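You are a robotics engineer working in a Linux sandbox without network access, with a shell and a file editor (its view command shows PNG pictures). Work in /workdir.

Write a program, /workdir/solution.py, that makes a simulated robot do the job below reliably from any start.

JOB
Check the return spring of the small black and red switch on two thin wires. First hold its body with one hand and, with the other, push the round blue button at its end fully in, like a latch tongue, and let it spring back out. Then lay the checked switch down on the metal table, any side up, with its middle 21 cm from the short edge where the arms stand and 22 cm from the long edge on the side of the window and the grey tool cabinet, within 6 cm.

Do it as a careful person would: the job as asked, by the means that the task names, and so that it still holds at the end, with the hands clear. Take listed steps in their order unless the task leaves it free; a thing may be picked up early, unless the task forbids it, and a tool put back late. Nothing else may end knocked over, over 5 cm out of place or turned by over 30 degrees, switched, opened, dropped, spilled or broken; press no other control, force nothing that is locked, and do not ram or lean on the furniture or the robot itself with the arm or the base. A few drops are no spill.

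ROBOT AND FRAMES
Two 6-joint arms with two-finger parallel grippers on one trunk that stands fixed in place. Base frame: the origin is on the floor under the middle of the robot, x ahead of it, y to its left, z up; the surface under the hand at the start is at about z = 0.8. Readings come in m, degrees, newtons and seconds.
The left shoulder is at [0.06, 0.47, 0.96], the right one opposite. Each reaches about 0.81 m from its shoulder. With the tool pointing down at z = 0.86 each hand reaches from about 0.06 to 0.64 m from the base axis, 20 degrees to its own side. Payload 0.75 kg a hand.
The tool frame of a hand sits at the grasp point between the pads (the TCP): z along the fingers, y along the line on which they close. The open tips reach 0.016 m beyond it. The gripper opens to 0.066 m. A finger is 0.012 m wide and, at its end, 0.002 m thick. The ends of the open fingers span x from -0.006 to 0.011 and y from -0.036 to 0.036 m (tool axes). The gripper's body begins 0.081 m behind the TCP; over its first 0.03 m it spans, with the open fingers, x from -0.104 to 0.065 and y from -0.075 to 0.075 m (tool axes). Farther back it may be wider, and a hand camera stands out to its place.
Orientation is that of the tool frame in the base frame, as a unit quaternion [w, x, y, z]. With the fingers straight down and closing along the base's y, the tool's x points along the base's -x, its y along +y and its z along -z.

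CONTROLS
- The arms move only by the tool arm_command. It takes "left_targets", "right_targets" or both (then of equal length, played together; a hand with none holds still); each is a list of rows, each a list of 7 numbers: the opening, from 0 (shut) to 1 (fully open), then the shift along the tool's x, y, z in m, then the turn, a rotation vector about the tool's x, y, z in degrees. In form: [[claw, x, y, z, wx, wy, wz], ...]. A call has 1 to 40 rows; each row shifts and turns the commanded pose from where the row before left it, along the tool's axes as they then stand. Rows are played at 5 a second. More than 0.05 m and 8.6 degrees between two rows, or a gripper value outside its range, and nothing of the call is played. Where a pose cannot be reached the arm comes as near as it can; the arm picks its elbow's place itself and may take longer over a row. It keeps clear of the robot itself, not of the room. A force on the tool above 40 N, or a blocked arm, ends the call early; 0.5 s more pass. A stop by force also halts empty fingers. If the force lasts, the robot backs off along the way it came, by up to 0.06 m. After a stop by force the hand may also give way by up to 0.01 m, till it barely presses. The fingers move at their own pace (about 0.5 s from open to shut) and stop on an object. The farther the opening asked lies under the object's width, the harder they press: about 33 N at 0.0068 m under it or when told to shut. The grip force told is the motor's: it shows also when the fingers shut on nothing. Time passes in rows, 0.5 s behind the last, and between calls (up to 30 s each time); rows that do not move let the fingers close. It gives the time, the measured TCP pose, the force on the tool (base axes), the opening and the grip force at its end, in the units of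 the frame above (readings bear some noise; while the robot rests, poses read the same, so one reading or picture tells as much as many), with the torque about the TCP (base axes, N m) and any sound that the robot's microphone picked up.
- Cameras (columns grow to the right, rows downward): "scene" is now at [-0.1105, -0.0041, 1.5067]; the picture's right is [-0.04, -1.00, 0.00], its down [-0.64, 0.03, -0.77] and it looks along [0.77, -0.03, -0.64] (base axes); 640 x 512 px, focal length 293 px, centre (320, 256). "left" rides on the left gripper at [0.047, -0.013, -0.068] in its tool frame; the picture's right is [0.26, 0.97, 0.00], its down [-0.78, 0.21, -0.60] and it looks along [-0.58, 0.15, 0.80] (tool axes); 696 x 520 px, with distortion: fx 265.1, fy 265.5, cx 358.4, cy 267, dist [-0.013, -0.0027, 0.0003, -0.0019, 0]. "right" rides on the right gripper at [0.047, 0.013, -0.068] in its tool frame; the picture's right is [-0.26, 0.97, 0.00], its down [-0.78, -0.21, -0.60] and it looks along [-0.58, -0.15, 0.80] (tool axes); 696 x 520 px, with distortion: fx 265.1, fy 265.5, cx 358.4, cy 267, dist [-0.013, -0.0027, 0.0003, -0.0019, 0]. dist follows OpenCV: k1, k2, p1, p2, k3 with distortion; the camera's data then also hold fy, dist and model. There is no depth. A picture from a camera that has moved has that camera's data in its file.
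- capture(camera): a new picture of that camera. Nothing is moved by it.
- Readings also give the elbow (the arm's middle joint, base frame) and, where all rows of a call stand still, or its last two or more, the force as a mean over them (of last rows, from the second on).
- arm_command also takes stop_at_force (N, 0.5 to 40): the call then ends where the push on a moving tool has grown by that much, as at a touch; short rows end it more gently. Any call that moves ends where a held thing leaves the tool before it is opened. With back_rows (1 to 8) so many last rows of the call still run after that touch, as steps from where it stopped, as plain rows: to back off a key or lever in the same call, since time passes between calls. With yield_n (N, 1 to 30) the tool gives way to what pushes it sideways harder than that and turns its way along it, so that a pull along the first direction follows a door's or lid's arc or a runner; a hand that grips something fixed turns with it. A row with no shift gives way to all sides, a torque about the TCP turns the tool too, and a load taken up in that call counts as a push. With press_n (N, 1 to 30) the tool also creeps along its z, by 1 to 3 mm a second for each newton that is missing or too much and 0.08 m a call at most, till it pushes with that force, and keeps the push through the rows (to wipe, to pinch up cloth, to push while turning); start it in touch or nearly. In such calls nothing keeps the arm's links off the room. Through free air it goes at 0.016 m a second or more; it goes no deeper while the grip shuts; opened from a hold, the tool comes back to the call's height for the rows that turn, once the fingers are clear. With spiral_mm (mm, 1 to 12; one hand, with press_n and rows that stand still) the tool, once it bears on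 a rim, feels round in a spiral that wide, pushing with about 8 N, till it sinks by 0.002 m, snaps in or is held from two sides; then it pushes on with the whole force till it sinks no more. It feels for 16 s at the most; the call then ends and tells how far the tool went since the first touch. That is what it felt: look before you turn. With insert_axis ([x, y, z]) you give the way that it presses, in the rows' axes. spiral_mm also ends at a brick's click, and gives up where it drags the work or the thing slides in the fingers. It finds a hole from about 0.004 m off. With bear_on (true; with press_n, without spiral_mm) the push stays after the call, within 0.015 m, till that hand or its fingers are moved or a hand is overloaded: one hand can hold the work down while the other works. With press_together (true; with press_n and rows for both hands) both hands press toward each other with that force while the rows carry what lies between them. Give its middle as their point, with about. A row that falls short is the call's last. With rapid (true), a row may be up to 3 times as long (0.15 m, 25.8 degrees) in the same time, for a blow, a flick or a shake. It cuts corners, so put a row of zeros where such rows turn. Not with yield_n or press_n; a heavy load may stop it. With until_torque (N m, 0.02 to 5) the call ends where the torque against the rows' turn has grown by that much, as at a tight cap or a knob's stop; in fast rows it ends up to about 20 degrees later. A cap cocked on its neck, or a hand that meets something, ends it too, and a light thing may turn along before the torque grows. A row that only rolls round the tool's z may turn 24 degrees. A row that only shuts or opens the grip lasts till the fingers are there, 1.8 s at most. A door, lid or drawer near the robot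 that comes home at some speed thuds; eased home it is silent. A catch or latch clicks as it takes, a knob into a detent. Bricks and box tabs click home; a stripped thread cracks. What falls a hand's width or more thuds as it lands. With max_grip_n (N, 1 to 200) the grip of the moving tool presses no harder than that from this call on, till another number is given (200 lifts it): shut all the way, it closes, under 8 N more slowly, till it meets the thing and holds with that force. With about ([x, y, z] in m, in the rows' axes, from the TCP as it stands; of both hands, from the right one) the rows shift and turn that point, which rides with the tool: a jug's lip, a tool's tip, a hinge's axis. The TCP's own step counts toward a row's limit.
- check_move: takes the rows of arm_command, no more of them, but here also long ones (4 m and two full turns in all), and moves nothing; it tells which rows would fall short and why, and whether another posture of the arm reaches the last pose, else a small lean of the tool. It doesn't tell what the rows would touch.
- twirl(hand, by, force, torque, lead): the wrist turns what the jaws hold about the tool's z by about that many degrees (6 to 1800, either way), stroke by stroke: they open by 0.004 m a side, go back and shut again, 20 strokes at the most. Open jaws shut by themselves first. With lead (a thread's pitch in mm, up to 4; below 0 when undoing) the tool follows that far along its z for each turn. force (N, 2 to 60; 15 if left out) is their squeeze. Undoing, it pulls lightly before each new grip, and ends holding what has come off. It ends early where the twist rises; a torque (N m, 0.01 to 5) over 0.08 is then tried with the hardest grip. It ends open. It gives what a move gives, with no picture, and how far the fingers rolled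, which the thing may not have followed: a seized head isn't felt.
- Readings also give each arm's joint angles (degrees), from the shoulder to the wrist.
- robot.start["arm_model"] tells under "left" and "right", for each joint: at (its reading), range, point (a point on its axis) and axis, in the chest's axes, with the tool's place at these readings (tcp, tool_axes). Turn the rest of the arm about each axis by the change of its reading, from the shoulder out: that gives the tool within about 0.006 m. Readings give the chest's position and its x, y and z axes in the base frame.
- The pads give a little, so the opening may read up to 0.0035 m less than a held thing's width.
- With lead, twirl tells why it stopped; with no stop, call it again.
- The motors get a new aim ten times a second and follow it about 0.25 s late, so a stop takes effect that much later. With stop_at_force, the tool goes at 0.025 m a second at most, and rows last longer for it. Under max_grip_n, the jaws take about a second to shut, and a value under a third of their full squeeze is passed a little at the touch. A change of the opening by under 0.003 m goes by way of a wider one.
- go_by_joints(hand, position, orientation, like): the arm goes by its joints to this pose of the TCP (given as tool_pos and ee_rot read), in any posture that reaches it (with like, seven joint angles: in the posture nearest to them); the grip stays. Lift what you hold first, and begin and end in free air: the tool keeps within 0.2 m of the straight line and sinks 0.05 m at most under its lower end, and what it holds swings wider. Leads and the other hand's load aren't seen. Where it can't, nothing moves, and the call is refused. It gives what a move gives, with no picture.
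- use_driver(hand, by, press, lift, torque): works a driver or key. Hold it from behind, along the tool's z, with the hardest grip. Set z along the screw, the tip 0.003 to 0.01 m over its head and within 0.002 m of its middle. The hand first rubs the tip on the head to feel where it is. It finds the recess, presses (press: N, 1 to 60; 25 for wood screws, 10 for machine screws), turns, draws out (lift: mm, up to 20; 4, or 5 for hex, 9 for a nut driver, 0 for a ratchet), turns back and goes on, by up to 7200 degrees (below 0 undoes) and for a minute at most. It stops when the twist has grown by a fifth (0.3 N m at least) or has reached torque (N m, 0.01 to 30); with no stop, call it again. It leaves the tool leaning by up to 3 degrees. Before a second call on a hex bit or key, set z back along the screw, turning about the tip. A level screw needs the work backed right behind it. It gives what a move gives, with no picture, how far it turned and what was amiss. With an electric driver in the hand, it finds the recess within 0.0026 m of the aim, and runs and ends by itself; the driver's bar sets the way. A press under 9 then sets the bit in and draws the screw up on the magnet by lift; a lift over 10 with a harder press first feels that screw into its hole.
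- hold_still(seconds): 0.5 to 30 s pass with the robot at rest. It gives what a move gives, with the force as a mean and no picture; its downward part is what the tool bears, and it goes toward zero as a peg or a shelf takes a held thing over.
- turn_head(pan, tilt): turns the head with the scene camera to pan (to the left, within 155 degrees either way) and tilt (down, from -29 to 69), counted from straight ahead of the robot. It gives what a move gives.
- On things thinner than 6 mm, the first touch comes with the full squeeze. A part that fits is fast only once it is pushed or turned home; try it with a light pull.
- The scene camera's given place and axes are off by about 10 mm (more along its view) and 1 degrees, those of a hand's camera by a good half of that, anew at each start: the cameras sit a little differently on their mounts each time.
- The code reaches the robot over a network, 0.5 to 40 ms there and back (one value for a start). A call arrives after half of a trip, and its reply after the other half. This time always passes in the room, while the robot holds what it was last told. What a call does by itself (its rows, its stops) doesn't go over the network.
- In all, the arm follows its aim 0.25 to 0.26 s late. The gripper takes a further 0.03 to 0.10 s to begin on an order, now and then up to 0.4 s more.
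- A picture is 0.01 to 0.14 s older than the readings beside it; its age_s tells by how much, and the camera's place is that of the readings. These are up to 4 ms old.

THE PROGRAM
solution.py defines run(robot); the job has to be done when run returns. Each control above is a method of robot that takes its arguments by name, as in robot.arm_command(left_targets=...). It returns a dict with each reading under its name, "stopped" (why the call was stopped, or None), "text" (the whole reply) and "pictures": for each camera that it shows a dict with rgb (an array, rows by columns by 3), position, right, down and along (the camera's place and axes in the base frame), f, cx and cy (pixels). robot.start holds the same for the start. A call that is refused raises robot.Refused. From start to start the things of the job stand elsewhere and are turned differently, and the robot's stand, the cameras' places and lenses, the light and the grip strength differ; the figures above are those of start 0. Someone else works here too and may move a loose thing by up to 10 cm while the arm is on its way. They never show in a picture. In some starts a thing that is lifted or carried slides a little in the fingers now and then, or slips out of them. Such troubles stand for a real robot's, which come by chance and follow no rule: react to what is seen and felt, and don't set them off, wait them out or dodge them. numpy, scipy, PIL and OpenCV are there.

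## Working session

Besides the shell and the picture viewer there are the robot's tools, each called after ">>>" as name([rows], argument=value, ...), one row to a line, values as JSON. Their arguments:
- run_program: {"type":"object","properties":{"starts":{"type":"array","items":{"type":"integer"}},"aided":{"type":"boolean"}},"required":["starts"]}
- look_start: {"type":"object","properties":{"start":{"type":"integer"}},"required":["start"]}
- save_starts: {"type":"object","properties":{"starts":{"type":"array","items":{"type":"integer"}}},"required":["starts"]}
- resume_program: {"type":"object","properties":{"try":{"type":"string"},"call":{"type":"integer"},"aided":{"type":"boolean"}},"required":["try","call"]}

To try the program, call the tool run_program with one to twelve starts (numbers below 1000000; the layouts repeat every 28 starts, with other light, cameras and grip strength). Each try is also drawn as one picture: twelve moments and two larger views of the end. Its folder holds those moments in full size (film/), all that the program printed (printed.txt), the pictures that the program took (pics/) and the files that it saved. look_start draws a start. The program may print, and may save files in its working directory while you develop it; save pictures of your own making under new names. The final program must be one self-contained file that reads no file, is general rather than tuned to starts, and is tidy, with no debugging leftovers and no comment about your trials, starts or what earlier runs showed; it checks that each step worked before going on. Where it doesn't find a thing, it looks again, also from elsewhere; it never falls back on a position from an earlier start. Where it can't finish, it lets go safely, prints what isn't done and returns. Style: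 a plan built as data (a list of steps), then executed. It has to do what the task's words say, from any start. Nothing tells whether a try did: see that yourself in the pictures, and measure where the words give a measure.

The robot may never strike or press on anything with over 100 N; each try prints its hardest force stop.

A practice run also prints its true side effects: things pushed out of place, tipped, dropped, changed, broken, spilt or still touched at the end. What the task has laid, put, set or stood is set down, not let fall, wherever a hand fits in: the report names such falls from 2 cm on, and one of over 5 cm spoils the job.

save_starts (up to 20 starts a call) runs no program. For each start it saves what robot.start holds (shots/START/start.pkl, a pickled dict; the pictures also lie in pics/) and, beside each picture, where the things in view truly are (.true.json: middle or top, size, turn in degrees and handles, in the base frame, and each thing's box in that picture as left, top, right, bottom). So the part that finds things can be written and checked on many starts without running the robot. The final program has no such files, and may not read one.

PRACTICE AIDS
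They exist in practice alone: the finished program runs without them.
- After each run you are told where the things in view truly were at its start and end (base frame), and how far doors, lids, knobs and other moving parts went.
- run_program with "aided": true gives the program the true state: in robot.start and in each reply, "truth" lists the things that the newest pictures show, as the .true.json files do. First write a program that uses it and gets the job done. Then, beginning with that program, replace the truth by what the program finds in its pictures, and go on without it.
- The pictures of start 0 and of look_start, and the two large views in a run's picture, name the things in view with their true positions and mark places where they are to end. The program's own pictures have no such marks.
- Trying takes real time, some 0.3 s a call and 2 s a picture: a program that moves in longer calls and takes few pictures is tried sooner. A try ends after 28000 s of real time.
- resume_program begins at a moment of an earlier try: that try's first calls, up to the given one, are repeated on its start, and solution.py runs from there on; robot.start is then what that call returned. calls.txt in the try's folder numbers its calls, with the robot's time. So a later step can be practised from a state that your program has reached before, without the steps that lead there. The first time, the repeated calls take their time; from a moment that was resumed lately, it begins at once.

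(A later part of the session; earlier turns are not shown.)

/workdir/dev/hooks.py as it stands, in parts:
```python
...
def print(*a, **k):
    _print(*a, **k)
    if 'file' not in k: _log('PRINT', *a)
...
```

>>> run_program(starts=[18,19,20,21,22,23,24,25,26,27])

```text
start 18: the program ran to its end; ended at 109 s after 84 calls; force stops 0; side effects: none; picture: runs/021_start18/film.png
truly, at the start (base frame, m): panel push button middle [0.554, 0.049, 0.817], turned 141.0 degrees; aluminium plate top [0.4, 0.1, 0.8], turned 90.0 degrees; slim felt pen middle [0.336, 0.268, 0.806], turned 37.0 degrees; felt pen cap middle [0.371, 0.223, 0.806], turned 37.0 degrees; paper slip middle [0.373, 0.072, 0.8], its own corners [[0.407, 0.03, 0.8], [0.4, 0.119, 0.8], [0.34, 0.115, 0.8], [0.347, 0.025, 0.8]], 100% lying open; button wire middle [0.592, 0.065, 0.812]
truly, at the end (base frame, m): panel push button middle [0.481, 0.173, 0.817], turned 87.0 degrees; blue button middle [0.484, 0.209, 0.816], slid to -0.0 (shut 0.0, open 0.004); aluminium plate top [0.4, 0.1, 0.8], turned 90.0 degrees; slim felt pen middle [0.336, 0.268, 0.806], turned 37.0 degrees; screwdriver middle [0.327, -0.247, 0.808], turned -54.0 degrees; felt pen cap middle [0.371, 0.223, 0.806], turned 37.0 degrees
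truly, parts that move: blue button slides from 0 (shut) to 4 (open) mm: -0 at the start, -0 to 4 on the way, -0 at the end
Done: the button went fully in and sprang back, and the switch lies at its place.

start 19: the program ran to its end; ended at 103 s after 74 calls; force stops 0; side effects: none; picture: runs/021_start19/film.png
truly, at the start (base frame, m): panel push button middle [0.515, -0.019, 0.817], turned 154.0 degrees; blue button middle [0.483, -0.002, 0.816], slid to -0.0 (shut 0.0, open 0.004); aluminium plate top [0.4, 0.05, 0.8], turned 90.0 degrees; slim felt pen middle [0.336, 0.218, 0.806], turned 37.0 degrees; felt pen cap middle [0.371, 0.173, 0.806], turned 37.0 degrees; paper slip middle [0.373, 0.022, 0.8], its own corners [[0.407, -0.02, 0.8], [0.4, 0.069, 0.8], [0.34, 0.065, 0.8], [0.347, -0.025, 0.8]], 100% lying open; screwdriver middle [0.327, -0.297, 0.808], turned -54.0 degrees; ruler middle [0.5, -0.23, 0.801], turned 180.0 degrees; button wire middle [0.575, 0.007, 0.811]; button wire middle [0.592, 0.007, 0.807]; pendant cable middle [0.521, -0.022, 0.729]
truly, at the end (base frame, m): panel push button middle [0.487, 0.13, 0.817], turned 155.0 degrees; blue button middle [0.455, 0.146, 0.816], slid to -0.0 (shut 0.0, open 0.004); aluminium plate top [0.4, 0.05, 0.8], turned 90.0 degrees; screwdriver middle [0.327, -0.297, 0.808], turned -54.0 degrees; slim felt pen middle [0.336, 0.218, 0.806], turned 37.0 degrees; felt pen cap middle [0.371, 0.173, 0.806], turned 37.0 degrees; ruler middle [0.5, -0.23, 0.801], turned 180.0 degrees
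truly, parts that move: blue button slides from 0 (shut) to 4 (open) mm: -0 at the start, -0 to 4 on the way, -0 at the end
Done: the button went fully in and sprang back, and the switch lies at its place.

start 20: the program ran to its end; ended at 77 s after 60 calls; force stops 0; side effects: none; picture: runs/021_start20/film.png
truly, at the start (base frame, m): panel push button middle [0.452, 0.107, 0.817], turned -125.0 degrees; blue button middle [0.43, 0.079, 0.816], slid to -0.0 (shut 0.0, open 0.004); aluminium plate top [0.4, 0.15, 0.8], turned 90.0 degrees; felt pen cap middle [0.371, 0.273, 0.806], turned 37.0 degrees; slim felt pen middle [0.336, 0.318, 0.806], turned 37.0 degrees; screwdriver middle [0.327, -0.197, 0.808], turned -54.0 degrees; paper slip middle [0.373, 0.122, 0.8], its own corners [[0.407, 0.08, 0.8], [0.4, 0.169, 0.8], [0.34, 0.165, 0.8], [0.347, 0.075, 0.8]], 100% lying open; button wire middle [0.524, 0.172, 0.807]; button wire middle [0.531, 0.168, 0.805]; ruler middle [0.5, -0.13, 0.801], turned 180.0 degrees; pendant cable middle [0.521, 0.078, 0.729]
truly, at the end (base frame, m): panel push button middle [0.492, 0.222, 0.817], turned 150.0 degrees; blue button middle [0.462, 0.241, 0.816], slid to -0.0 (shut 0.0, open 0.004); aluminium plate top [0.4, 0.15, 0.8], turned 90.0 degrees; slim felt pen middle [0.336, 0.318, 0.806], turned 37.0 degrees; felt pen cap middle [0.371, 0.273, 0.806], turned 37.0 degrees; screwdriver middle [0.327, -0.197, 0.808], turned -54.0 degrees
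truly, parts that move: blue button slides from 0 (shut) to 4 (open) mm: -0 at the start, -0 to 4 on the way, -0 at the end
Done: the button went fully in and sprang back, and the switch lies at its place.

start 21: the program ran to its end; ended at 124 s after 94 calls; force stops 0; side effects: none; picture: runs/021_start21/film.png
truly, at the start (base frame, m): panel push button middle [0.516, 0.037, 0.817], turned 73.0 degrees; aluminium plate top [0.4, 0.1, 0.8], turned 90.0 degrees; felt pen cap middle [0.371, 0.223, 0.806], turned 37.0 degrees; slim felt pen middle [0.336, 0.268, 0.806], turned 37.0 degrees; screwdriver middle [0.327, -0.247, 0.808], turned -54.0 degrees; paper slip middle [0.373, 0.072, 0.8], its own corners [[0.407, 0.03, 0.8], [0.4, 0.119, 0.8], [0.34, 0.115, 0.8], [0.347, 0.025, 0.8]], 100% lying open; ruler middle [0.5, -0.18, 0.801], turned 180.0 degrees; button wire middle [0.509, 0.052, 0.813]; pendant cable middle [0.521, 0.028, 0.729]
truly, at the end (base frame, m): panel push button middle [0.494, 0.181, 0.818], turned 34.0 degrees; aluminium plate top [0.4, 0.1, 0.8], turned 90.0 degrees; slim felt pen middle [0.336, 0.268, 0.806], turned 37.0 degrees; screwdriver middle [0.327, -0.247, 0.808], turned -54.0 degrees; felt pen cap middle [0.371, 0.223, 0.806], turned 37.0 degrees
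truly, parts that move: blue button slides from 0 (shut) to 4 (open) mm: -0 at the start, -0 to 4 on the way, -0 at the end
Could not see it lie there with the hands clear: the switch lies 5 cm from its place.
Done: the button went fully in and sprang back, and the switch lies at its place.

start 22: the program ran to its end; ended at 90 s after 69 calls; force stops 0; side effects: none; picture: runs/021_start22/film.png
truly, at the start (base frame, m): panel push button middle [0.451, 0.071, 0.817], turned 139.0 degrees; blue button middle [0.425, 0.096, 0.816], slid to -0.0 (shut 0.0, open 0.004); aluminium plate top [0.4, 0.1, 0.8], turned 90.0 degrees; paper slip middle [0.373, 0.072, 0.8], its own corners [[0.407, 0.03, 0.8], [0.4, 0.119, 0.8], [0.34, 0.115, 0.8], [0.347, 0.025, 0.8]], 100% lying open; screwdriver middle [0.327, -0.247, 0.808], turned -54.0 degrees; slim felt pen middle [0.336, 0.268, 0.806], turned 37.0 degrees; felt pen cap middle [0.371, 0.223, 0.806], turned 37.0 degrees; button wire middle [0.517, 0.075, 0.811]; ruler middle [0.5, -0.18, 0.801], turned 180.0 degrees; button wire middle [0.541, 0.075, 0.821]; pendant cable middle [0.521, 0.028, 0.729]
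truly, at the end (base frame, m): panel push button middle [0.488, 0.176, 0.817], turned 152.0 degrees; blue button middle [0.457, 0.194, 0.816], slid to -0.0 (shut 0.0, open 0.004); aluminium plate top [0.4, 0.1, 0.8], turned 90.0 degrees; slim felt pen middle [0.336, 0.268, 0.806], turned 37.0 degrees; screwdriver middle [0.327, -0.247, 0.808], turned -54.0 degrees; felt pen cap middle [0.371, 0.223, 0.806], turned 37.0 degrees; ruler middle [0.5, -0.18, 0.801], turned 180.0 degrees
truly, parts that move: blue button slides from 0 (shut) to 4 (open) mm: -0 at the start, -0 to 4 on the way, -0 at the end
Done: the button went fully in and sprang back, and the switch lies at its place.

start 23: the program ran to its end; ended at 78 s after 63 calls; force stops 0; side effects: none; picture: runs/021_start23/film.png
truly, at the start (base frame, m): panel push button middle [0.444, 0.025, 0.817], turned -99.0 degrees; blue button middle [0.437, -0.011, 0.816], slid to -0.0 (shut 0.0, open 0.004); aluminium plate top [0.4, 0.05, 0.8], turned 90.0 degrees; felt pen cap middle [0.371, 0.173, 0.806], turned 37.0 degrees; slim felt pen middle [0.336, 0.218, 0.806], turned 37.0 degrees; paper slip middle [0.373, 0.022, 0.8], its own corners [[0.407, -0.02, 0.8], [0.4, 0.069, 0.8], [0.34, 0.065, 0.8], [0.347, -0.025, 0.8]], 100% lying open; button wire middle [0.511, 0.083, 0.807]; button wire middle [0.512, 0.069, 0.804]; screwdriver middle [0.327, -0.297, 0.808], turned -54.0 degrees; ruler middle [0.5, -0.23, 0.801], turned 180.0 degrees; pendant cable middle [0.521, -0.022, 0.729]
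truly, at the end (base frame, m): panel push button middle [0.49, 0.138, 0.817], turned 158.0 degrees; blue button middle [0.457, 0.153, 0.816], slid to -0.0 (shut 0.0, open 0.004); aluminium plate top [0.4, 0.05, 0.8], turned 90.0 degrees; screwdriver middle [0.327, -0.297, 0.808], turned -54.0 degrees; slim felt pen middle [0.336, 0.218, 0.806], turned 37.0 degrees; ruler middle [0.5, -0.23, 0.801], turned 180.0 degrees; felt pen cap middle [0.371, 0.173, 0.806], turned 37.0 degrees
truly, parts that move: blue button slides from 0 (shut) to 4 (open) mm: -0 at the start, -0 to 4 on the way, -0 at the end
Done: the button went fully in and sprang back, and the switch lies at its place.

start 24: the program ran to its end; ended at 104 s after 79 calls; force stops 0; side effects: none; picture: runs/021_start24/film.png
truly, at the start (base frame, m): panel push button middle [0.502, -0.018, 0.817], turned 158.0 degrees; blue button middle [0.469, -0.003, 0.816], slid to -0.0 (shut 0.0, open 0.004); aluminium plate top [0.4, 0.05, 0.8], turned 90.0 degrees; felt pen cap middle [0.371, 0.173, 0.806], turned 37.0 degrees; slim felt pen middle [0.336, 0.218, 0.806], turned 37.0 degrees; paper slip middle [0.373, 0.022, 0.8], its own corners [[0.407, -0.02, 0.8], [0.4, 0.069, 0.8], [0.34, 0.065, 0.8], [0.347, -0.025, 0.8]], 100% lying open; screwdriver middle [0.327, -0.297, 0.808], turned -54.0 degrees; ruler middle [0.5, -0.23, 0.801], turned 180.0 degrees; button wire middle [0.57, 0.008, 0.813]; pendant cable middle [0.521, -0.022, 0.729]; button wire middle [0.586, 0.008, 0.807]
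truly, at the end (base frame, m): panel push button middle [0.482, 0.111, 0.817], turned 135.0 degrees; blue button middle [0.457, 0.137, 0.814], slid to -0.0 (shut 0.0, open 0.004); aluminium plate top [0.4, 0.05, 0.8], turned 90.0 degrees; screwdriver middle [0.327, -0.297, 0.808], turned -54.0 degrees; slim felt pen middle [0.336, 0.218, 0.806], turned 37.0 degrees; ruler middle [0.5, -0.23, 0.801], turned 180.0 degrees; felt pen cap middle [0.371, 0.173, 0.806], turned 37.0 degrees
truly, parts that move: blue button slides from 0 (shut) to 4 (open) mm: -0 at the start, -0 to 4 on the way, -0 at the end
Done: the button went fully in and sprang back, and the switch lies at its place.

start 25: the program ran to its end; ended at 123 s after 89 calls; force stops 3, the hardest at 40 N; side effects: none; picture: runs/021_start25/film.png
truly, at the start (base frame, m): panel push button middle [0.599, 0.025, 0.817], turned -140.0 degrees; blue button middle [0.57, 0.004, 0.816], slid to -0.0 (shut 0.0, open 0.004); aluminium plate top [0.4, 0.15, 0.8], turned 90.0 degrees; screwdriver middle [0.327, -0.197, 0.808], turned -54.0 degrees; felt pen cap middle [0.371, 0.273, 0.806], turned 37.0 degrees; slim felt pen middle [0.336, 0.318, 0.806], turned 37.0 degrees; ruler middle [0.5, -0.13, 0.801], turned 180.0 degrees; paper slip middle [0.373, 0.122, 0.8], its own corners [[0.407, 0.08, 0.8], [0.4, 0.169, 0.8], [0.34, 0.165, 0.8], [0.347, 0.075, 0.8]], 100% lying open; button wire middle [0.61, 0.112, 0.811]; button wire middle [0.622, 0.116, 0.806]; pendant cable middle [0.521, 0.078, 0.729]
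truly, at the end (base frame, m): panel push button middle [0.469, 0.227, 0.817], turned 156.0 degrees; blue button middle [0.437, 0.243, 0.816], slid to -0.0 (shut 0.0, open 0.004); aluminium plate top [0.4, 0.15, 0.8], turned 90.0 degrees; slim felt pen middle [0.336, 0.318, 0.806], turned 37.0 degrees; felt pen cap middle [0.371, 0.273, 0.806], turned 37.0 degrees; screwdriver middle [0.327, -0.197, 0.808], turned -54.0 degrees
truly, parts that move: blue button slides from 0 (shut) to 4 (open) mm: -0 at the start, -0 to 4 on the way, -0 at the end
Done: the button went fully in and sprang back, and the switch lies at its place.

start 26: the program ran to its end; ended at 120 s after 90 calls; force stops 1, the hardest at 40 N; side effects: none; picture: runs/021_start26/film.png
truly, at the start (base frame, m): panel push button middle [0.512, -0.005, 0.817], turned 53.0 degrees; blue button middle [0.535, 0.023, 0.816], slid to -0.0 (shut 0.0, open 0.004); aluminium plate top [0.4, 0.05, 0.8], turned 90.0 degrees; slim felt pen middle [0.336, 0.218, 0.806], turned 37.0 degrees; felt pen cap middle [0.371, 0.173, 0.806], turned 37.0 degrees; paper slip middle [0.373, 0.023, 0.8], its own corners [[0.407, -0.02, 0.8], [0.4, 0.07, 0.8], [0.34, 0.065, 0.8], [0.347, -0.024, 0.8]], 100% lying open; screwdriver middle [0.327, -0.297, 0.808], turned -54.0 degrees; button wire middle [0.501, 0.015, 0.811]; button wire middle [0.546, 0.019, 0.806]; ruler middle [0.5, -0.23, 0.801], turned -180.0 degrees; pendant cable middle [0.521, -0.021, 0.729]
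truly, at the end (base frame, m): panel push button middle [0.487, 0.124, 0.818], turned 47.0 degrees; blue button middle [0.512, 0.15, 0.815], slid to -0.0 (shut 0.0, open 0.004); aluminium plate top [0.4, 0.05, 0.8], turned 90.0 degrees; screwdriver middle [0.327, -0.297, 0.808], turned -54.0 degrees; slim felt pen middle [0.336, 0.218, 0.806], turned 37.0 degrees; felt pen cap middle [0.371, 0.173, 0.806], turned 37.0 degrees; ruler middle [0.5, -0.23, 0.801], turned -180.0 degrees
truly, parts that move: blue button slides from 0 (shut) to 4 (open) mm: -0 at the start, -0 to 4 on the way, -0 at the end
Done: the button went fully in and sprang back, and the switch lies at its place.

start 27: the program ran to its end; ended at 136 s after 98 calls; force stops 0; side effects: none; picture: runs/021_start27/film.png
truly, at the start (base frame, m): panel push button middle [0.582, 0.276, 0.818], turned 42.0 degrees; aluminium plate top [0.4, 0.15, 0.8], turned 90.0 degrees; slim felt pen middle [0.336, 0.318, 0.806], turned 37.0 degrees; felt pen cap middle [0.371, 0.273, 0.806], turned 37.0 degrees; paper slip middle [0.373, 0.123, 0.8], its own corners [[0.407, 0.08, 0.8], [0.4, 0.17, 0.8], [0.34, 0.165, 0.8], [0.347, 0.076, 0.8]], 100% lying open; screwdriver middle [0.327, -0.197, 0.808], turned -54.0 degrees; ruler middle [0.5, -0.13, 0.801], turned -180.0 degrees; button wire middle [0.527, 0.203, 0.808]; pendant cable middle [0.521, 0.079, 0.729]; button wire middle [0.592, 0.204, 0.805]; folded cardboard strip middle [0.759, -0.141, 0.852], turned 93.0 degrees
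truly, at the end (base frame, m): panel push button middle [0.484, 0.231, 0.818], turned 154.0 degrees; blue button middle [0.453, 0.248, 0.815], slid to -0.0 (shut 0.0, open 0.004); aluminium plate top [0.4, 0.15, 0.8], turned 90.0 degrees; slim felt pen middle [0.336, 0.318, 0.806], turned 37.0 degrees; felt pen cap middle [0.371, 0.273, 0.806], turned 37.0 degrees; screwdriver middle [0.327, -0.197, 0.808], turned -54.0 degrees
truly, parts that move: emergency stop button slides from 0 (shut) to 5 (open) mm: 0 at the start, 0 to 0 on the way, 0 at the end; pendant minus key slides from 0 (shut) to 2 (open) mm: -0 at the start, -0 to -0 on the way, -0 at the end; blue button slides from 0 (shut) to 4 (open) mm: -0 at the start, -0 to 4 on the way, -0 at the end
Could not push the blue button in and let it spring back: the switch slipped out of the fingers.
Could not push the blue button in and let it spring back: the switch slipped out of the fingers.
Done: the button went fully in and sprang back, and the switch lies at its place.
```

```bash
cd /workdir && cp solution.py final_021.py && python3 -c "
import numpy as np
E={18:(.481,.173,.1),19:(.487,.13,.05),20:(.492,.222,.15),21:(.494,.181,.1),22:(.488,.176,.1),23:(.49,.138,.05),24:(.482,.111,.05),25:(.469,.227,.15),26:(.487,.124,.05),27:(.484,.231,.15)}
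for s,(x,y,y0) in E.items(): print(s,'from near edge %.1f, from left edge %.1f, miss %.1f cm'%(100*(x-.27),100*(y0+.3-y),100*np.hypot(x-.48,y-y0-.08)))
"; cat runs/021_start27/calls.txt | sed -n '14,60p' | tr '\n' ';'; ls runs/021_start27/pics | tr '\n' ' '
```

```text
18 from near edge 21.1, from left edge 22.7, miss 0.7 cm
19 from near edge 21.7, from left edge 22.0, miss 0.7 cm
20 from near edge 22.2, from left edge 22.8, miss 1.4 cm
21 from near edge 22.4, from left edge 21.9, miss 1.4 cm
22 from near edge 21.8, from left edge 22.4, miss 0.9 cm
23 from near edge 22.0, from left edge 21.2, miss 1.3 cm
24 from near edge 21.2, from left edge 23.9, miss 1.9 cm
25 from near edge 19.9, from left edge 22.3, miss 1.1 cm
26 from near edge 21.7, from left edge 22.6, miss 0.9 cm
27 from near edge 21.4, from left edge 21.9, miss 0.4 cm
14 19.7 s arm_command;15 21.3 s arm_command;16 21.3 s capture;17 21.5 s capture;18 23.3 s arm_command;19 26.0 s go_by_joints;20 26.0 s capture;21 26.1 s capture;22 29.1 s go_by_joints;23 30.5 s arm_command;24 30.5 s capture;25 33.3 s arm_command;26 33.4 s capture;27 35.1 s arm_command;28 36.6 s arm_command;29 37.8 s arm_command;30 41.3 s arm_command;31 42.7 s arm_command;32 44.7 s arm_command;33 46.9 s go_by_joints;34 48.2 s arm_command;35 48.2 s capture;36 51.5 s go_by_joints;37 52.8 s arm_command;38 52.9 s capture;39 56.3 s arm_command;40 56.3 s capture;41 58.0 s arm_command;42 59.0 s arm_command;43 59.9 s arm_command;44 61.3 s arm_command;45 62.4 s arm_command;46 68.5 s arm_command;47 68.6 s capture;48 70.9 s arm_command;49 72.2 s arm_command;50 74.2 s arm_command;51 76.1 s go_by_joints;52 77.4 s arm_command;53 77.5 s capture;54 80.5 s go_by_joints;55 81.8 s arm_command;56 81.8 s capture;57 84.5 s arm_command;58 84.6 s capture;59 86.3 s arm_command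;60 87.2 s arm_command;000_left.json 000_left.png 000_right.json 000_right.png 000_scene.json 000_scene.png 006_scene.json 006_scene.png 010_left.json 010_left.png 011_scene.json 011_scene.png 019_right.json 019_right.png 020_scene.json 020_scene.png 023_scene.json 023_scene.png 024_scene.json 024_scene.png 027_left.json 027_left.png 030_left.json 030_left.png 041_scene.json 041_scene.png 044_left.json 044_left.png 047_left.json 047_left.png 056_left.json 056_left.png 063_scene.json 063_scene.png 066_left.json 066_left.png 069_left.json 069_left.png 076_left.json 076_left.png 080_right.json 080_right.png 082_right.json 082_right.png 088_right.json 088_right.png 091_right.json 091_right.png 100_right.json 100_right.png 106_left.json 106_left.png 112_scene.json 112_scene.png 113_scene.json 113_scene.png 115_scene.json 115_scene.png 
```

View /workdir/runs/021_start27/film.png

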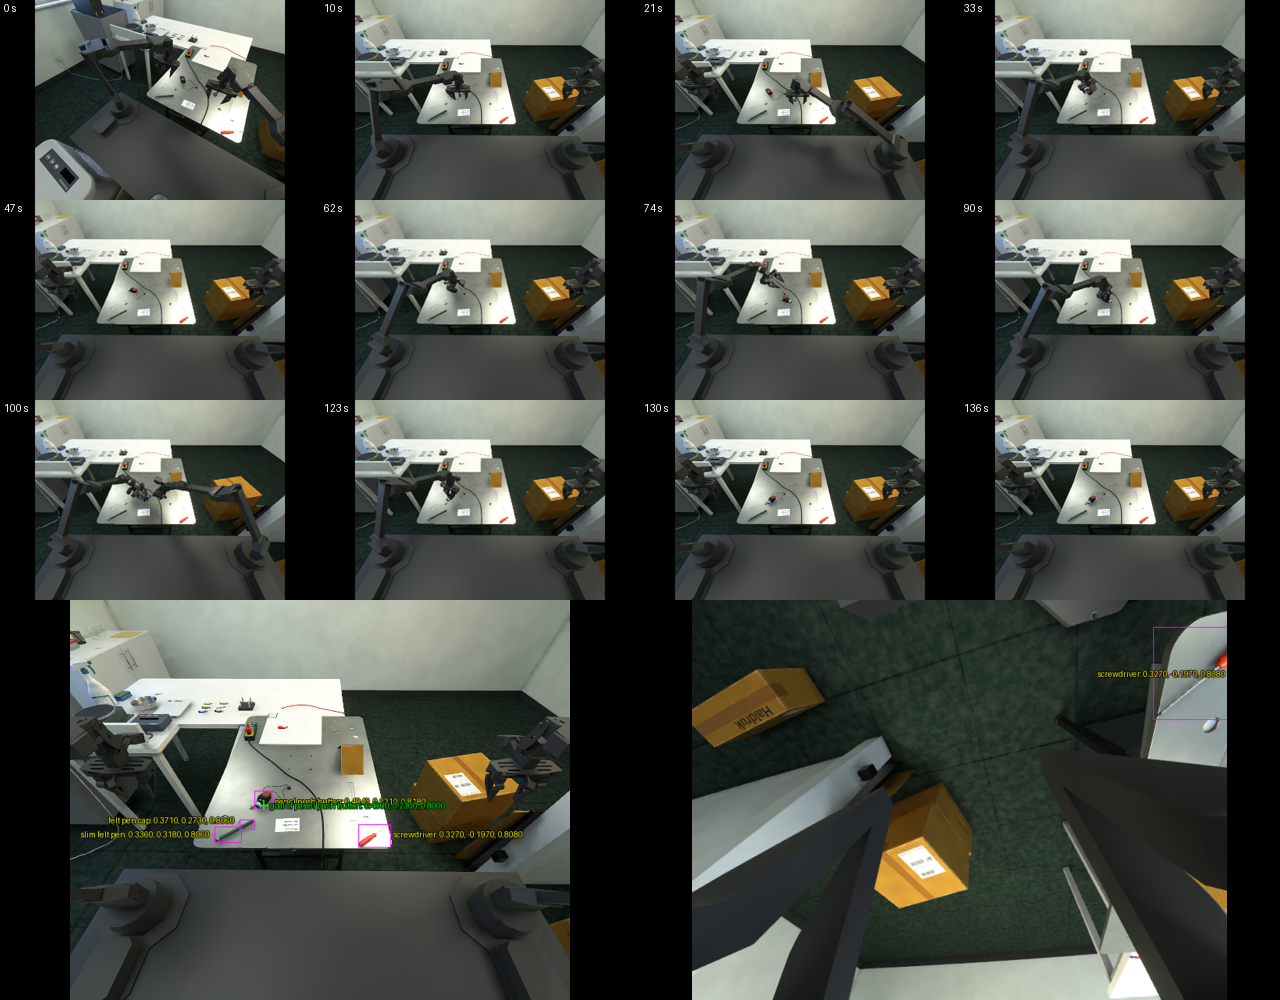

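View /workdir/runs/021_start25/film.png

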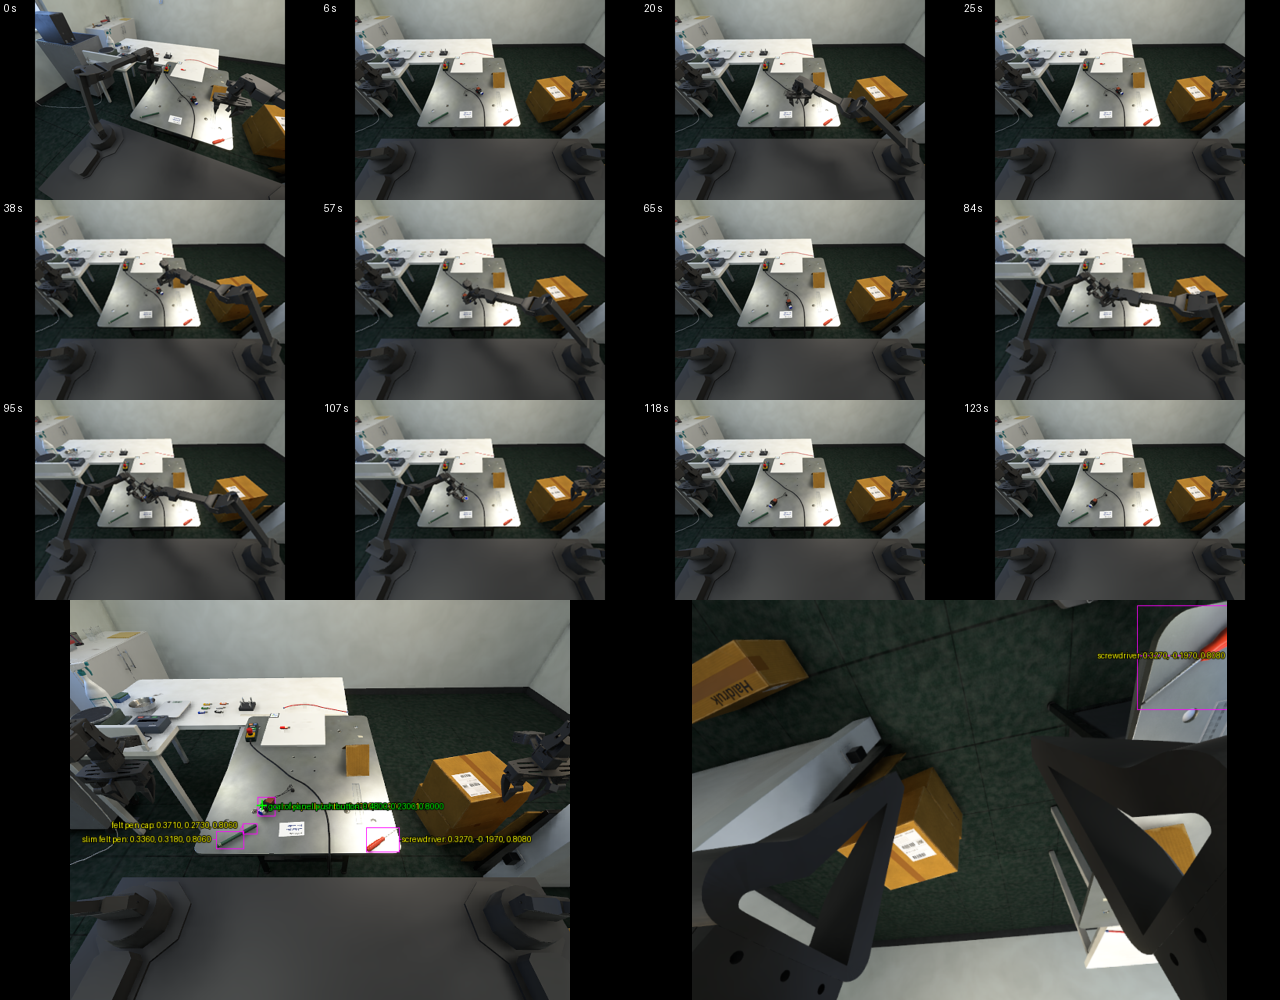

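>>> run_program(starts=[1008,1009,1010,1011,1012,1013,1014,1015,1016,1017,1018,1019])

```text
start 1008: the program ran to its end; ended at 106 s after 80 calls; force stops 0; side effects: none; picture: runs/022_start1008/film.png
truly, at the start (base frame, m): panel push button middle [0.577, -0.053, 0.817], turned 180.0 degrees; blue button middle [0.541, -0.051, 0.816], slid to -0.0 (shut 0.0, open 0.004); aluminium plate top [0.4, 0.1, 0.8], turned 90.0 degrees; felt pen cap middle [0.371, 0.223, 0.806], turned 37.0 degrees; screwdriver middle [0.327, -0.247, 0.808], turned -54.0 degrees; paper slip middle [0.373, 0.072, 0.8], its own corners [[0.407, 0.03, 0.8], [0.4, 0.119, 0.8], [0.34, 0.115, 0.8], [0.347, 0.025, 0.8]], 100% lying open; slim felt pen middle [0.336, 0.268, 0.806], turned 37.0 degrees; ruler middle [0.5, -0.18, 0.801], turned 180.0 degrees; button wire middle [0.592, 0.016, 0.816]; pendant cable middle [0.521, 0.028, 0.729]; button wire middle [0.615, 0.03, 0.807]
truly, at the end (base frame, m): panel push button middle [0.482, 0.186, 0.817], turned 114.0 degrees; blue button middle [0.468, 0.22, 0.816], slid to -0.0 (shut 0.0, open 0.004); aluminium plate top [0.4, 0.1, 0.8], turned 90.0 degrees; slim felt pen middle [0.336, 0.268, 0.806], turned 37.0 degrees; screwdriver middle [0.327, -0.247, 0.808], turned -54.0 degrees; felt pen cap middle [0.371, 0.223, 0.806], turned 37.0 degrees; ruler middle [0.5, -0.18, 0.801], turned 180.0 degrees
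truly, parts that move: blue button slides from 0 (shut) to 4 (open) mm: -0 at the start, -0 to 4 on the way, -0 at the end
Done: the button went fully in and sprang back, and the switch lies at its place.

start 1009: the program ran to its end; ended at 83 s after 63 calls; force stops 0; side effects: none; picture: runs/022_start1009/film.png
truly, at the start (base frame, m): panel push button middle [0.58, 0.027, 0.817], turned 24.0 degrees; aluminium plate top [0.4, -0.1, 0.8], turned 90.0 degrees; paper slip middle [0.373, -0.128, 0.8], its own corners [[0.407, -0.17, 0.8], [0.4, -0.081, 0.8], [0.34, -0.085, 0.8], [0.347, -0.175, 0.8]], 100% lying open; slim felt pen middle [0.336, 0.068, 0.806], turned 37.0 degrees; felt pen cap middle [0.371, 0.023, 0.806], turned 37.0 degrees; button wire middle [0.528, -0.04, 0.807]; button wire middle [0.563, -0.046, 0.821]; pendant cable middle [0.521, -0.172, 0.729]; ruler middle [0.5, -0.38, 0.801], turned 180.0 degrees; screwdriver middle [0.327, -0.447, 0.808], turned -54.0 degrees
truly, at the end (base frame, m): panel push button middle [0.489, -0.036, 0.817], turned 112.0 degrees; blue button middle [0.477, -0.002, 0.816], slid to -0.0 (shut 0.0, open 0.004); aluminium plate top [0.4, -0.1, 0.8], turned 90.0 degrees; screwdriver middle [0.327, -0.447, 0.808], turned -54.0 degrees; ruler middle [0.5, -0.38, 0.801], turned 180.0 degrees
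truly, parts that move: emergency stop button slides from 0 (shut) to 5 (open) mm: 0 at the start, 0 to 0 on the way, 0 at the end; pendant minus key slides from 0 (shut) to 2 (open) mm: -0 at the start, -0 to -0 on the way, -0 at the end; pendant run key slides from 0 (shut) to 2 (open) mm: -0 at the start, -0 to -0 on the way, -0 at the end; blue button slides from 0 (shut) to 4 (open) mm: -0 at the start, -0 to 4 on the way, -0 at the end
Done: the button went fully in and sprang back, and the switch lies at its place.

start 1010: the program ran to its end; ended at 80 s after 60 calls; force stops 0; side effects: none; picture: runs/022_start1010/film.png
truly, at the start (base frame, m): panel push button middle [0.582, 0.176, 0.818], turned 45.0 degrees; aluminium plate top [0.4, 0.05, 0.8], turned 90.0 degrees; felt pen cap middle [0.371, 0.173, 0.806], turned 37.0 degrees; slim felt pen middle [0.336, 0.218, 0.806], turned 37.0 degrees; paper slip middle [0.373, 0.023, 0.8], its own corners [[0.407, -0.02, 0.8], [0.4, 0.07, 0.8], [0.34, 0.065, 0.8], [0.347, -0.024, 0.8]], 100% lying open; screwdriver middle [0.327, -0.297, 0.808], turned -54.0 degrees; ruler middle [0.5, -0.23, 0.801], turned -180.0 degrees; button wire middle [0.527, 0.101, 0.808]; pendant cable middle [0.521, -0.021, 0.729]; button wire middle [0.594, 0.103, 0.805]
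truly, at the end (base frame, m): panel push button middle [0.486, 0.137, 0.817], turned 150.0 degrees; blue button middle [0.456, 0.156, 0.816], slid to -0.0 (shut 0.0, open 0.004); aluminium plate top [0.4, 0.05, 0.8], turned 90.0 degrees; screwdriver middle [0.327, -0.297, 0.808], turned -54.0 degrees; slim felt pen middle [0.336, 0.218, 0.806], turned 37.0 degrees; ruler middle [0.5, -0.23, 0.801], turned -180.0 degrees; felt pen cap middle [0.371, 0.173, 0.806], turned 37.0 degrees
truly, parts that move: emergency stop button slides from 0 (shut) to 5 (open) mm: 0 at the start, 0 to 0 on the way, 0 at the end; pendant minus key slides from 0 (shut) to 2 (open) mm: -0 at the start, -0 to -0 on the way, -0 at the end; pendant run key slides from 0 (shut) to 2 (open) mm: -0 at the start, -0 to -0 on the way, -0 at the end; blue button slides from 0 (shut) to 4 (open) mm: -0 at the start, -0 to 4 on the way, -0 at the end
Done: the button went fully in and sprang back, and the switch lies at its place.

start 1011: the program ran to its end; ended at 199 s after 138 calls; force stops 0; side effects: none; picture: runs/022_start1011/film.png
truly, at the start (base frame, m): panel push button middle [0.567, 0.024, 0.817], turned 94.0 degrees; blue button middle [0.566, 0.057, 0.816], slid to 0.0029 (shut 0.0, open 0.004); aluminium plate top [0.4, 0.15, 0.8], turned 90.0 degrees; felt pen cap middle [0.371, 0.273, 0.806], turned 37.0 degrees; slim felt pen middle [0.336, 0.318, 0.806], turned 37.0 degrees; paper slip middle [0.373, 0.123, 0.8], its own corners [[0.407, 0.08, 0.8], [0.4, 0.17, 0.8], [0.34, 0.165, 0.8], [0.347, 0.076, 0.8]], 100% lying open; button wire middle [0.573, 0.073, 0.814]; button wire middle [0.581, 0.063, 0.807]; pendant cable middle [0.518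, 0.081, 0.729]
truly, at the end (base frame, m): panel push button middle [0.5, 0.231, 0.818], turned -57.0 degrees; aluminium plate top [0.4, 0.15, 0.8], turned 90.0 degrees; slim felt pen middle [0.336, 0.318, 0.806], turned 37.0 degrees; felt pen cap middle [0.371, 0.273, 0.806], turned 37.0 degrees; screwdriver middle [0.327, -0.197, 0.808], turned -54.0 degrees; button wire middle [0.516, 0.194, 0.805]
truly, parts that move: blue button slides from 0 (shut) to 4 (open) mm: 2.9 at the start, -0 to 4 on the way, -0 at the end; emergency stop button slides from 0 (shut) to 5 (open) mm: 0 at the start, 0 to 0 on the way, 0 at the end
Could not hold the switch's body: the fingers could not be set round the switch.
Done: the button went fully in and sprang back, and the switch lies at its place.

start 1012: the program ran to its end; ended at 133 s after 99 calls; force stops 0; side effects: none; picture: runs/022_start1012/film.png
truly, at the start (base frame, m): panel push button middle [0.593, -0.053, 0.817], turned -174.0 degrees; aluminium plate top [0.4, 0.1, 0.8], turned 90.0 degrees; felt pen cap middle [0.371, 0.223, 0.806], turned 37.0 degrees; slim felt pen middle [0.336, 0.268, 0.806], turned 37.0 degrees; paper slip middle [0.373, 0.072, 0.8], its own corners [[0.407, 0.03, 0.8], [0.4, 0.119, 0.8], [0.34, 0.115, 0.8], [0.347, 0.025, 0.8]], 100% lying open; button wire middle [0.618, 0.034, 0.807]; pendant cable middle [0.521, 0.028, 0.729]
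truly, at the end (base frame, m): panel push button middle [0.486, 0.185, 0.817], turned 116.0 degrees; blue button middle [0.472, 0.218, 0.816], slid to -0.0 (shut 0.0, open 0.004); aluminium plate top [0.4, 0.1, 0.8], turned 90.0 degrees; slim felt pen middle [0.336, 0.268, 0.806], turned 37.0 degrees; screwdriver middle [0.327, -0.247, 0.808], turned -54.0 degrees; felt pen cap middle [0.371, 0.223, 0.806], turned 37.0 degrees; ruler middle [0.5, -0.18, 0.801], turned 180.0 degrees
truly, parts that move: blue button slides from 0 (shut) to 4 (open) mm: -0 at the start, -0 to 4 on the way, -0 at the end
Could not push the blue button in and let it spring back: the switch slipped out of the fingers.
Done: the button went fully in and sprang back, and the switch lies at its place.

start 1013: the program ran to its end; ended at 116 s after 82 calls; force stops 0; side effects: none; picture: runs/022_start1013/film.png
truly, at the start (base frame, m): panel push button middle [0.619, -0.132, 0.817], turned -14.0 degrees; aluminium plate top [0.4, 0.0, 0.8], turned 90.0 degrees; felt pen cap middle [0.371, 0.123, 0.806], turned 37.0 degrees; slim felt pen middle [0.336, 0.168, 0.806], turned 37.0 degrees; paper slip middle [0.373, -0.028, 0.8], its own corners [[0.407, -0.07, 0.8], [0.4, 0.019, 0.8], [0.34, 0.015, 0.8], [0.347, -0.075, 0.8]], 100% lying open; screwdriver middle [0.327, -0.347, 0.808], turned -54.0 degrees; ruler middle [0.5, -0.28, 0.801], turned 180.0 degrees; button wire middle [0.574, -0.046, 0.809]; pendant cable middle [0.521, -0.072, 0.729]
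truly, at the end (base frame, m): panel push button middle [0.488, 0.078, 0.817], turned 153.0 degrees; blue button middle [0.457, 0.096, 0.816], slid to -0.0 (shut 0.0, open 0.004); aluminium plate top [0.4, 0.0, 0.8], turned 90.0 degrees; screwdriver middle [0.327, -0.347, 0.808], turned -54.0 degrees; ruler middle [0.5, -0.28, 0.801], turned 180.0 degrees; slim felt pen middle [0.336, 0.168, 0.806], turned 37.0 degrees
truly, parts that move: blue button slides from 0 (shut) to 4 (open) mm: -0 at the start, -0 to 4 on the way, -0 at the end
Done: the button went fully in and sprang back, and the switch lies at its place.

start 1014: the program ran to its end; ended at 129 s after 98 calls; force stops 2, the hardest at 40 N; side effects: none; picture: runs/022_start1014/film.png
truly, at the start (base frame, m): panel push button middle [0.614, -0.189, 0.819], turned 72.0 degrees; aluminium plate top [0.4, -0.1, 0.8], turned 90.0 degrees; slim felt pen middle [0.336, 0.068, 0.806], turned 37.0 degrees; felt pen cap middle [0.371, 0.023, 0.806], turned 37.0 degrees; paper slip middle [0.373, -0.128, 0.8], its own corners [[0.407, -0.17, 0.8], [0.4, -0.081, 0.8], [0.34, -0.085, 0.8], [0.347, -0.175, 0.8]], 100% lying open; ruler middle [0.5, -0.38, 0.801], turned 180.0 degrees; screwdriver middle [0.327, -0.447, 0.808], turned -54.0 degrees; button wire middle [0.578, -0.159, 0.813]; button wire middle [0.611, -0.157, 0.807]; pendant cable middle [0.521, -0.172, 0.729]; folded cardboard strip middle [0.759, -0.391, 0.852], turned 93.0 degrees
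truly, at the end (base frame, m): panel push button middle [0.489, -0.014, 0.818], turned 177.0 degrees; blue button middle [0.453, -0.011, 0.815], slid to -0.0 (shut 0.0, open 0.004); aluminium plate top [0.4, -0.1, 0.8], turned 90.0 degrees; screwdriver middle [0.327, -0.447, 0.808], turned -54.0 degrees; ruler middle [0.5, -0.38, 0.801], turned 180.0 degrees; paper slip middle [0.373, -0.128, 0.8], its own corners [[0.407, -0.17, 0.8], [0.4, -0.081, 0.8], [0.34, -0.085, 0.8], [0.347, -0.175, 0.8]], 100% lying open
truly, parts that move: blue button slides from 0 (shut) to 4 (open) mm: -0 at the start, -0 to 4 on the way, -0 at the end; emergency stop button slides from 0 (shut) to 5 (open) mm: 0 at the start, 0 to 0 on the way, 0 at the end
Could not see it lie there with the hands clear: the switch lies 5 cm from its place.
Done: the button went fully in and sprang back, and the switch lies at its place.

start 1015: the program ran to its end; ended at 93 s after 73 calls; force stops 0; side effects: none; picture: runs/022_start1015/film.png
truly, at the start (base frame, m): panel push button middle [0.66, -0.215, 0.818], turned 51.0 degrees; aluminium plate top [0.4, -0.1, 0.8], turned 90.0 degrees; slim felt pen middle [0.336, 0.068, 0.806], turned 37.0 degrees; felt pen cap middle [0.371, 0.023, 0.806], turned 37.0 degrees; screwdriver middle [0.327, -0.447, 0.808], turned -54.0 degrees; paper slip middle [0.373, -0.128, 0.8], its own corners [[0.407, -0.17, 0.8], [0.4, -0.081, 0.8], [0.34, -0.085, 0.8], [0.347, -0.175, 0.8]], 100% lying open; ruler middle [0.5, -0.38, 0.801], turned 180.0 degrees; button wire middle [0.6, -0.167, 0.812]; button wire middle [0.609, -0.182, 0.807]; pendant cable middle [0.521, -0.172, 0.729]
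truly, at the end (base frame, m): panel push button middle [0.492, -0.024, 0.817], turned 110.0 degrees; blue button middle [0.481, 0.01, 0.816], slid to -0.0 (shut 0.0, open 0.004); aluminium plate top [0.4, -0.1, 0.8], turned 90.0 degrees; screwdriver middle [0.327, -0.447, 0.808], turned -54.0 degrees; ruler middle [0.5, -0.38, 0.801], turned 180.0 degrees; paper slip middle [0.373, -0.128, 0.8], its own corners [[0.407, -0.17, 0.8], [0.4, -0.081, 0.8], [0.34, -0.085, 0.8], [0.347, -0.175, 0.8]], 100% lying open
truly, parts that move: blue button slides from 0 (shut) to 4 (open) mm: -0 at the start, -0 to 4 on the way, -0 at the end
Done: the button went fully in and sprang back, and the switch lies at its place.

start 1016: the program ran to its end; ended at 99 s after 83 calls; force stops 0; side effects: none; picture: runs/022_start1016/film.png
truly, at the start (base frame, m): panel push button middle [0.636, -0.165, 0.818], turned 91.0 degrees; aluminium plate top [0.4, -0.1, 0.8], turned 90.0 degrees; felt pen cap middle [0.371, 0.023, 0.806], turned 37.0 degrees; slim felt pen middle [0.336, 0.068, 0.806], turned 37.0 degrees; paper slip middle [0.373, -0.128, 0.8], its own corners [[0.407, -0.17, 0.8], [0.4, -0.081, 0.8], [0.34, -0.085, 0.8], [0.347, -0.175, 0.8]], 100% lying open; ruler middle [0.5, -0.38, 0.801], turned 180.0 degrees; screwdriver middle [0.327, -0.447, 0.808], turned -54.0 degrees; button wire middle [0.586, -0.164, 0.811]; button wire middle [0.6, -0.156, 0.807]; pendant cable middle [0.521, -0.171, 0.729]; folded cardboard strip middle [0.759, -0.391, 0.852], turned 93.0 degrees
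truly, at the end (base frame, m): panel push button middle [0.487, -0.041, 0.818], turned 92.0 degrees; blue button middle [0.487, -0.005, 0.815], slid to -0.0 (shut 0.0, open 0.004); aluminium plate top [0.4, -0.1, 0.8], turned 90.0 degrees; screwdriver middle [0.327, -0.447, 0.808], turned -54.0 degrees; ruler middle [0.5, -0.38, 0.801], turned 180.0 degrees; paper slip middle [0.373, -0.128, 0.8], its own corners [[0.407, -0.17, 0.8], [0.4, -0.081, 0.8], [0.34, -0.085, 0.8], [0.347, -0.175, 0.8]], 100% lying open
truly, parts that move: blue button slides from 0 (shut) to 4 (open) mm: -0 at the start, -0 to 4 on the way, -0 at the end; emergency stop button slides from 0 (shut) to 5 (open) mm: 0 at the start, 0 to 0 on the way, 0 at the end
Done: the button went fully in and sprang back, and the switch lies at its place.

start 1017: the program ran to its end; ended at 77 s after 61 calls; force stops 0; side effects: none; picture: runs/022_start1017/film.png
truly, at the start (base frame, m): panel push button middle [0.409, 0.072, 0.817], turned -112.0 degrees; blue button middle [0.394, 0.039, 0.817], slid to -0.0 (shut 0.0, open 0.004); aluminium plate top [0.4, 0.1, 0.8], turned 90.0 degrees; screwdriver middle [0.327, -0.247, 0.808], turned -54.0 degrees; paper slip middle [0.376, 0.081, 0.8], its own corners [[0.394, 0.03, 0.8], [0.415, 0.118, 0.8], [0.357, 0.132, 0.8], [0.336, 0.045, 0.8]], 100% lying open; ruler middle [0.5, -0.18, 0.801], turned 180.0 degrees; button wire middle [0.493, 0.107, 0.805]; slim felt pen middle [0.336, 0.268, 0.806], turned 37.0 degrees; button wire middle [0.496, 0.123, 0.806]; felt pen cap middle [0.371, 0.223, 0.806], turned 37.0 degrees; pendant cable middle [0.521, 0.028, 0.729]; folded cardboard strip middle [0.759, -0.191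, 0.852], turned 93.0 degrees
truly, at the end (base frame, m): panel push button middle [0.473, 0.18, 0.817], turned 167.0 degrees; blue button middle [0.439, 0.189, 0.816], slid to -0.0 (shut 0.0, open 0.004); aluminium plate top [0.4, 0.1, 0.8], turned 90.0 degrees; slim felt pen middle [0.336, 0.268, 0.806], turned 37.0 degrees; screwdriver middle [0.327, -0.247, 0.808], turned -54.0 degrees; felt pen cap middle [0.371, 0.223, 0.806], turned 37.0 degrees; ruler middle [0.5, -0.18, 0.801], turned 180.0 degrees
truly, parts that move: blue button slides from 0 (shut) to 4 (open) mm: -0 at the start, -0 to 4 on the way, -0 at the end
Done: the button went fully in and sprang back, and the switch lies at its place.

start 1018: the program ran to its end; ended at 87 s after 66 calls; force stops 0; side effects: none; picture: runs/022_start1018/film.png
truly, at the start (base frame, m): panel push button middle [0.528, -0.027, 0.817], turned -98.0 degrees; blue button middle [0.521, -0.063, 0.816], slid to -0.0 (shut 0.0, open 0.004); aluminium plate top [0.4, 0.05, 0.8], turned 90.0 degrees; felt pen cap middle [0.371, 0.173, 0.806], turned 37.0 degrees; slim felt pen middle [0.336, 0.218, 0.806], turned 37.0 degrees; paper slip middle [0.373, 0.022, 0.8], its own corners [[0.407, -0.02, 0.8], [0.4, 0.069, 0.8], [0.34, 0.065, 0.8], [0.347, -0.025, 0.8]], 100% lying open; button wire middle [0.551, 0.06, 0.807]; button wire middle [0.57, 0.053, 0.812]; screwdriver middle [0.327, -0.297, 0.808], turned -54.0 degrees; pendant cable middle [0.522, -0.022, 0.729]; ruler middle [0.5, -0.23, 0.801], turned 180.0 degrees
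truly, at the end (base frame, m): panel push button middle [0.487, 0.127, 0.817], turned 68.0 degrees; aluminium plate top [0.4, 0.05, 0.8], turned 90.0 degrees; screwdriver middle [0.327, -0.297, 0.808], turned -54.0 degrees; slim felt pen middle [0.336, 0.218, 0.806], turned 37.0 degrees; felt pen cap middle [0.371, 0.173, 0.806], turned 37.0 degrees; ruler middle [0.5, -0.23, 0.801], turned 180.0 degrees
truly, parts that move: blue button slides from 0 (shut) to 4 (open) mm: -0 at the start, -0 to 4 on the way, -0 at the end
Done: the button went fully in and sprang back, and the switch lies at its place.

start 1019: the program ran to its end; ended at 82 s after 65 calls; force stops 0; side effects: none; picture: runs/022_start1019/film.png
truly, at the start (base frame, m): panel push button middle [0.472, 0.062, 0.817], turned -159.0 degrees; blue button middle [0.438, 0.05, 0.816], slid to -0.0 (shut 0.0, open 0.004); aluminium plate top [0.4, 0.1, 0.8], turned 90.0 degrees; paper slip middle [0.373, 0.072, 0.8], its own corners [[0.407, 0.03, 0.8], [0.4, 0.119, 0.8], [0.34, 0.115, 0.8], [0.347, 0.025, 0.8]], 100% lying open; screwdriver middle [0.327, -0.247, 0.808], turned -54.0 degrees; ruler middle [0.5, -0.18, 0.801], turned 180.0 degrees; slim felt pen middle [0.336, 0.268, 0.806], turned 37.0 degrees; button wire middle [0.538, 0.112, 0.807]; felt pen cap middle [0.371, 0.223, 0.806], turned 37.0 degrees; pendant cable middle [0.521, 0.028, 0.729]; button wire middle [0.554, 0.118, 0.804]; folded cardboard strip middle [0.759, -0.191, 0.852], turned 93.0 degrees
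truly, at the end (base frame, m): panel push button middle [0.48, 0.188, 0.817], turned 147.0 degrees; blue button middle [0.451, 0.208, 0.816], slid to -0.0 (shut 0.0, open 0.004); aluminium plate top [0.4, 0.1, 0.8], turned 90.0 degrees; slim felt pen middle [0.336, 0.268, 0.806], turned 37.0 degrees; screwdriver middle [0.327, -0.247, 0.808], turned -54.0 degrees; felt pen cap middle [0.371, 0.223, 0.806], turned 37.0 degrees; ruler middle [0.5, -0.18, 0.801], turned 180.0 degrees
truly, parts that move: blue button slides from 0 (shut) to 4 (open) mm: -0 at the start, -0 to 4 on the way, -0 at the end
Done: the button went fully in and sprang back, and the switch lies at its place.
```

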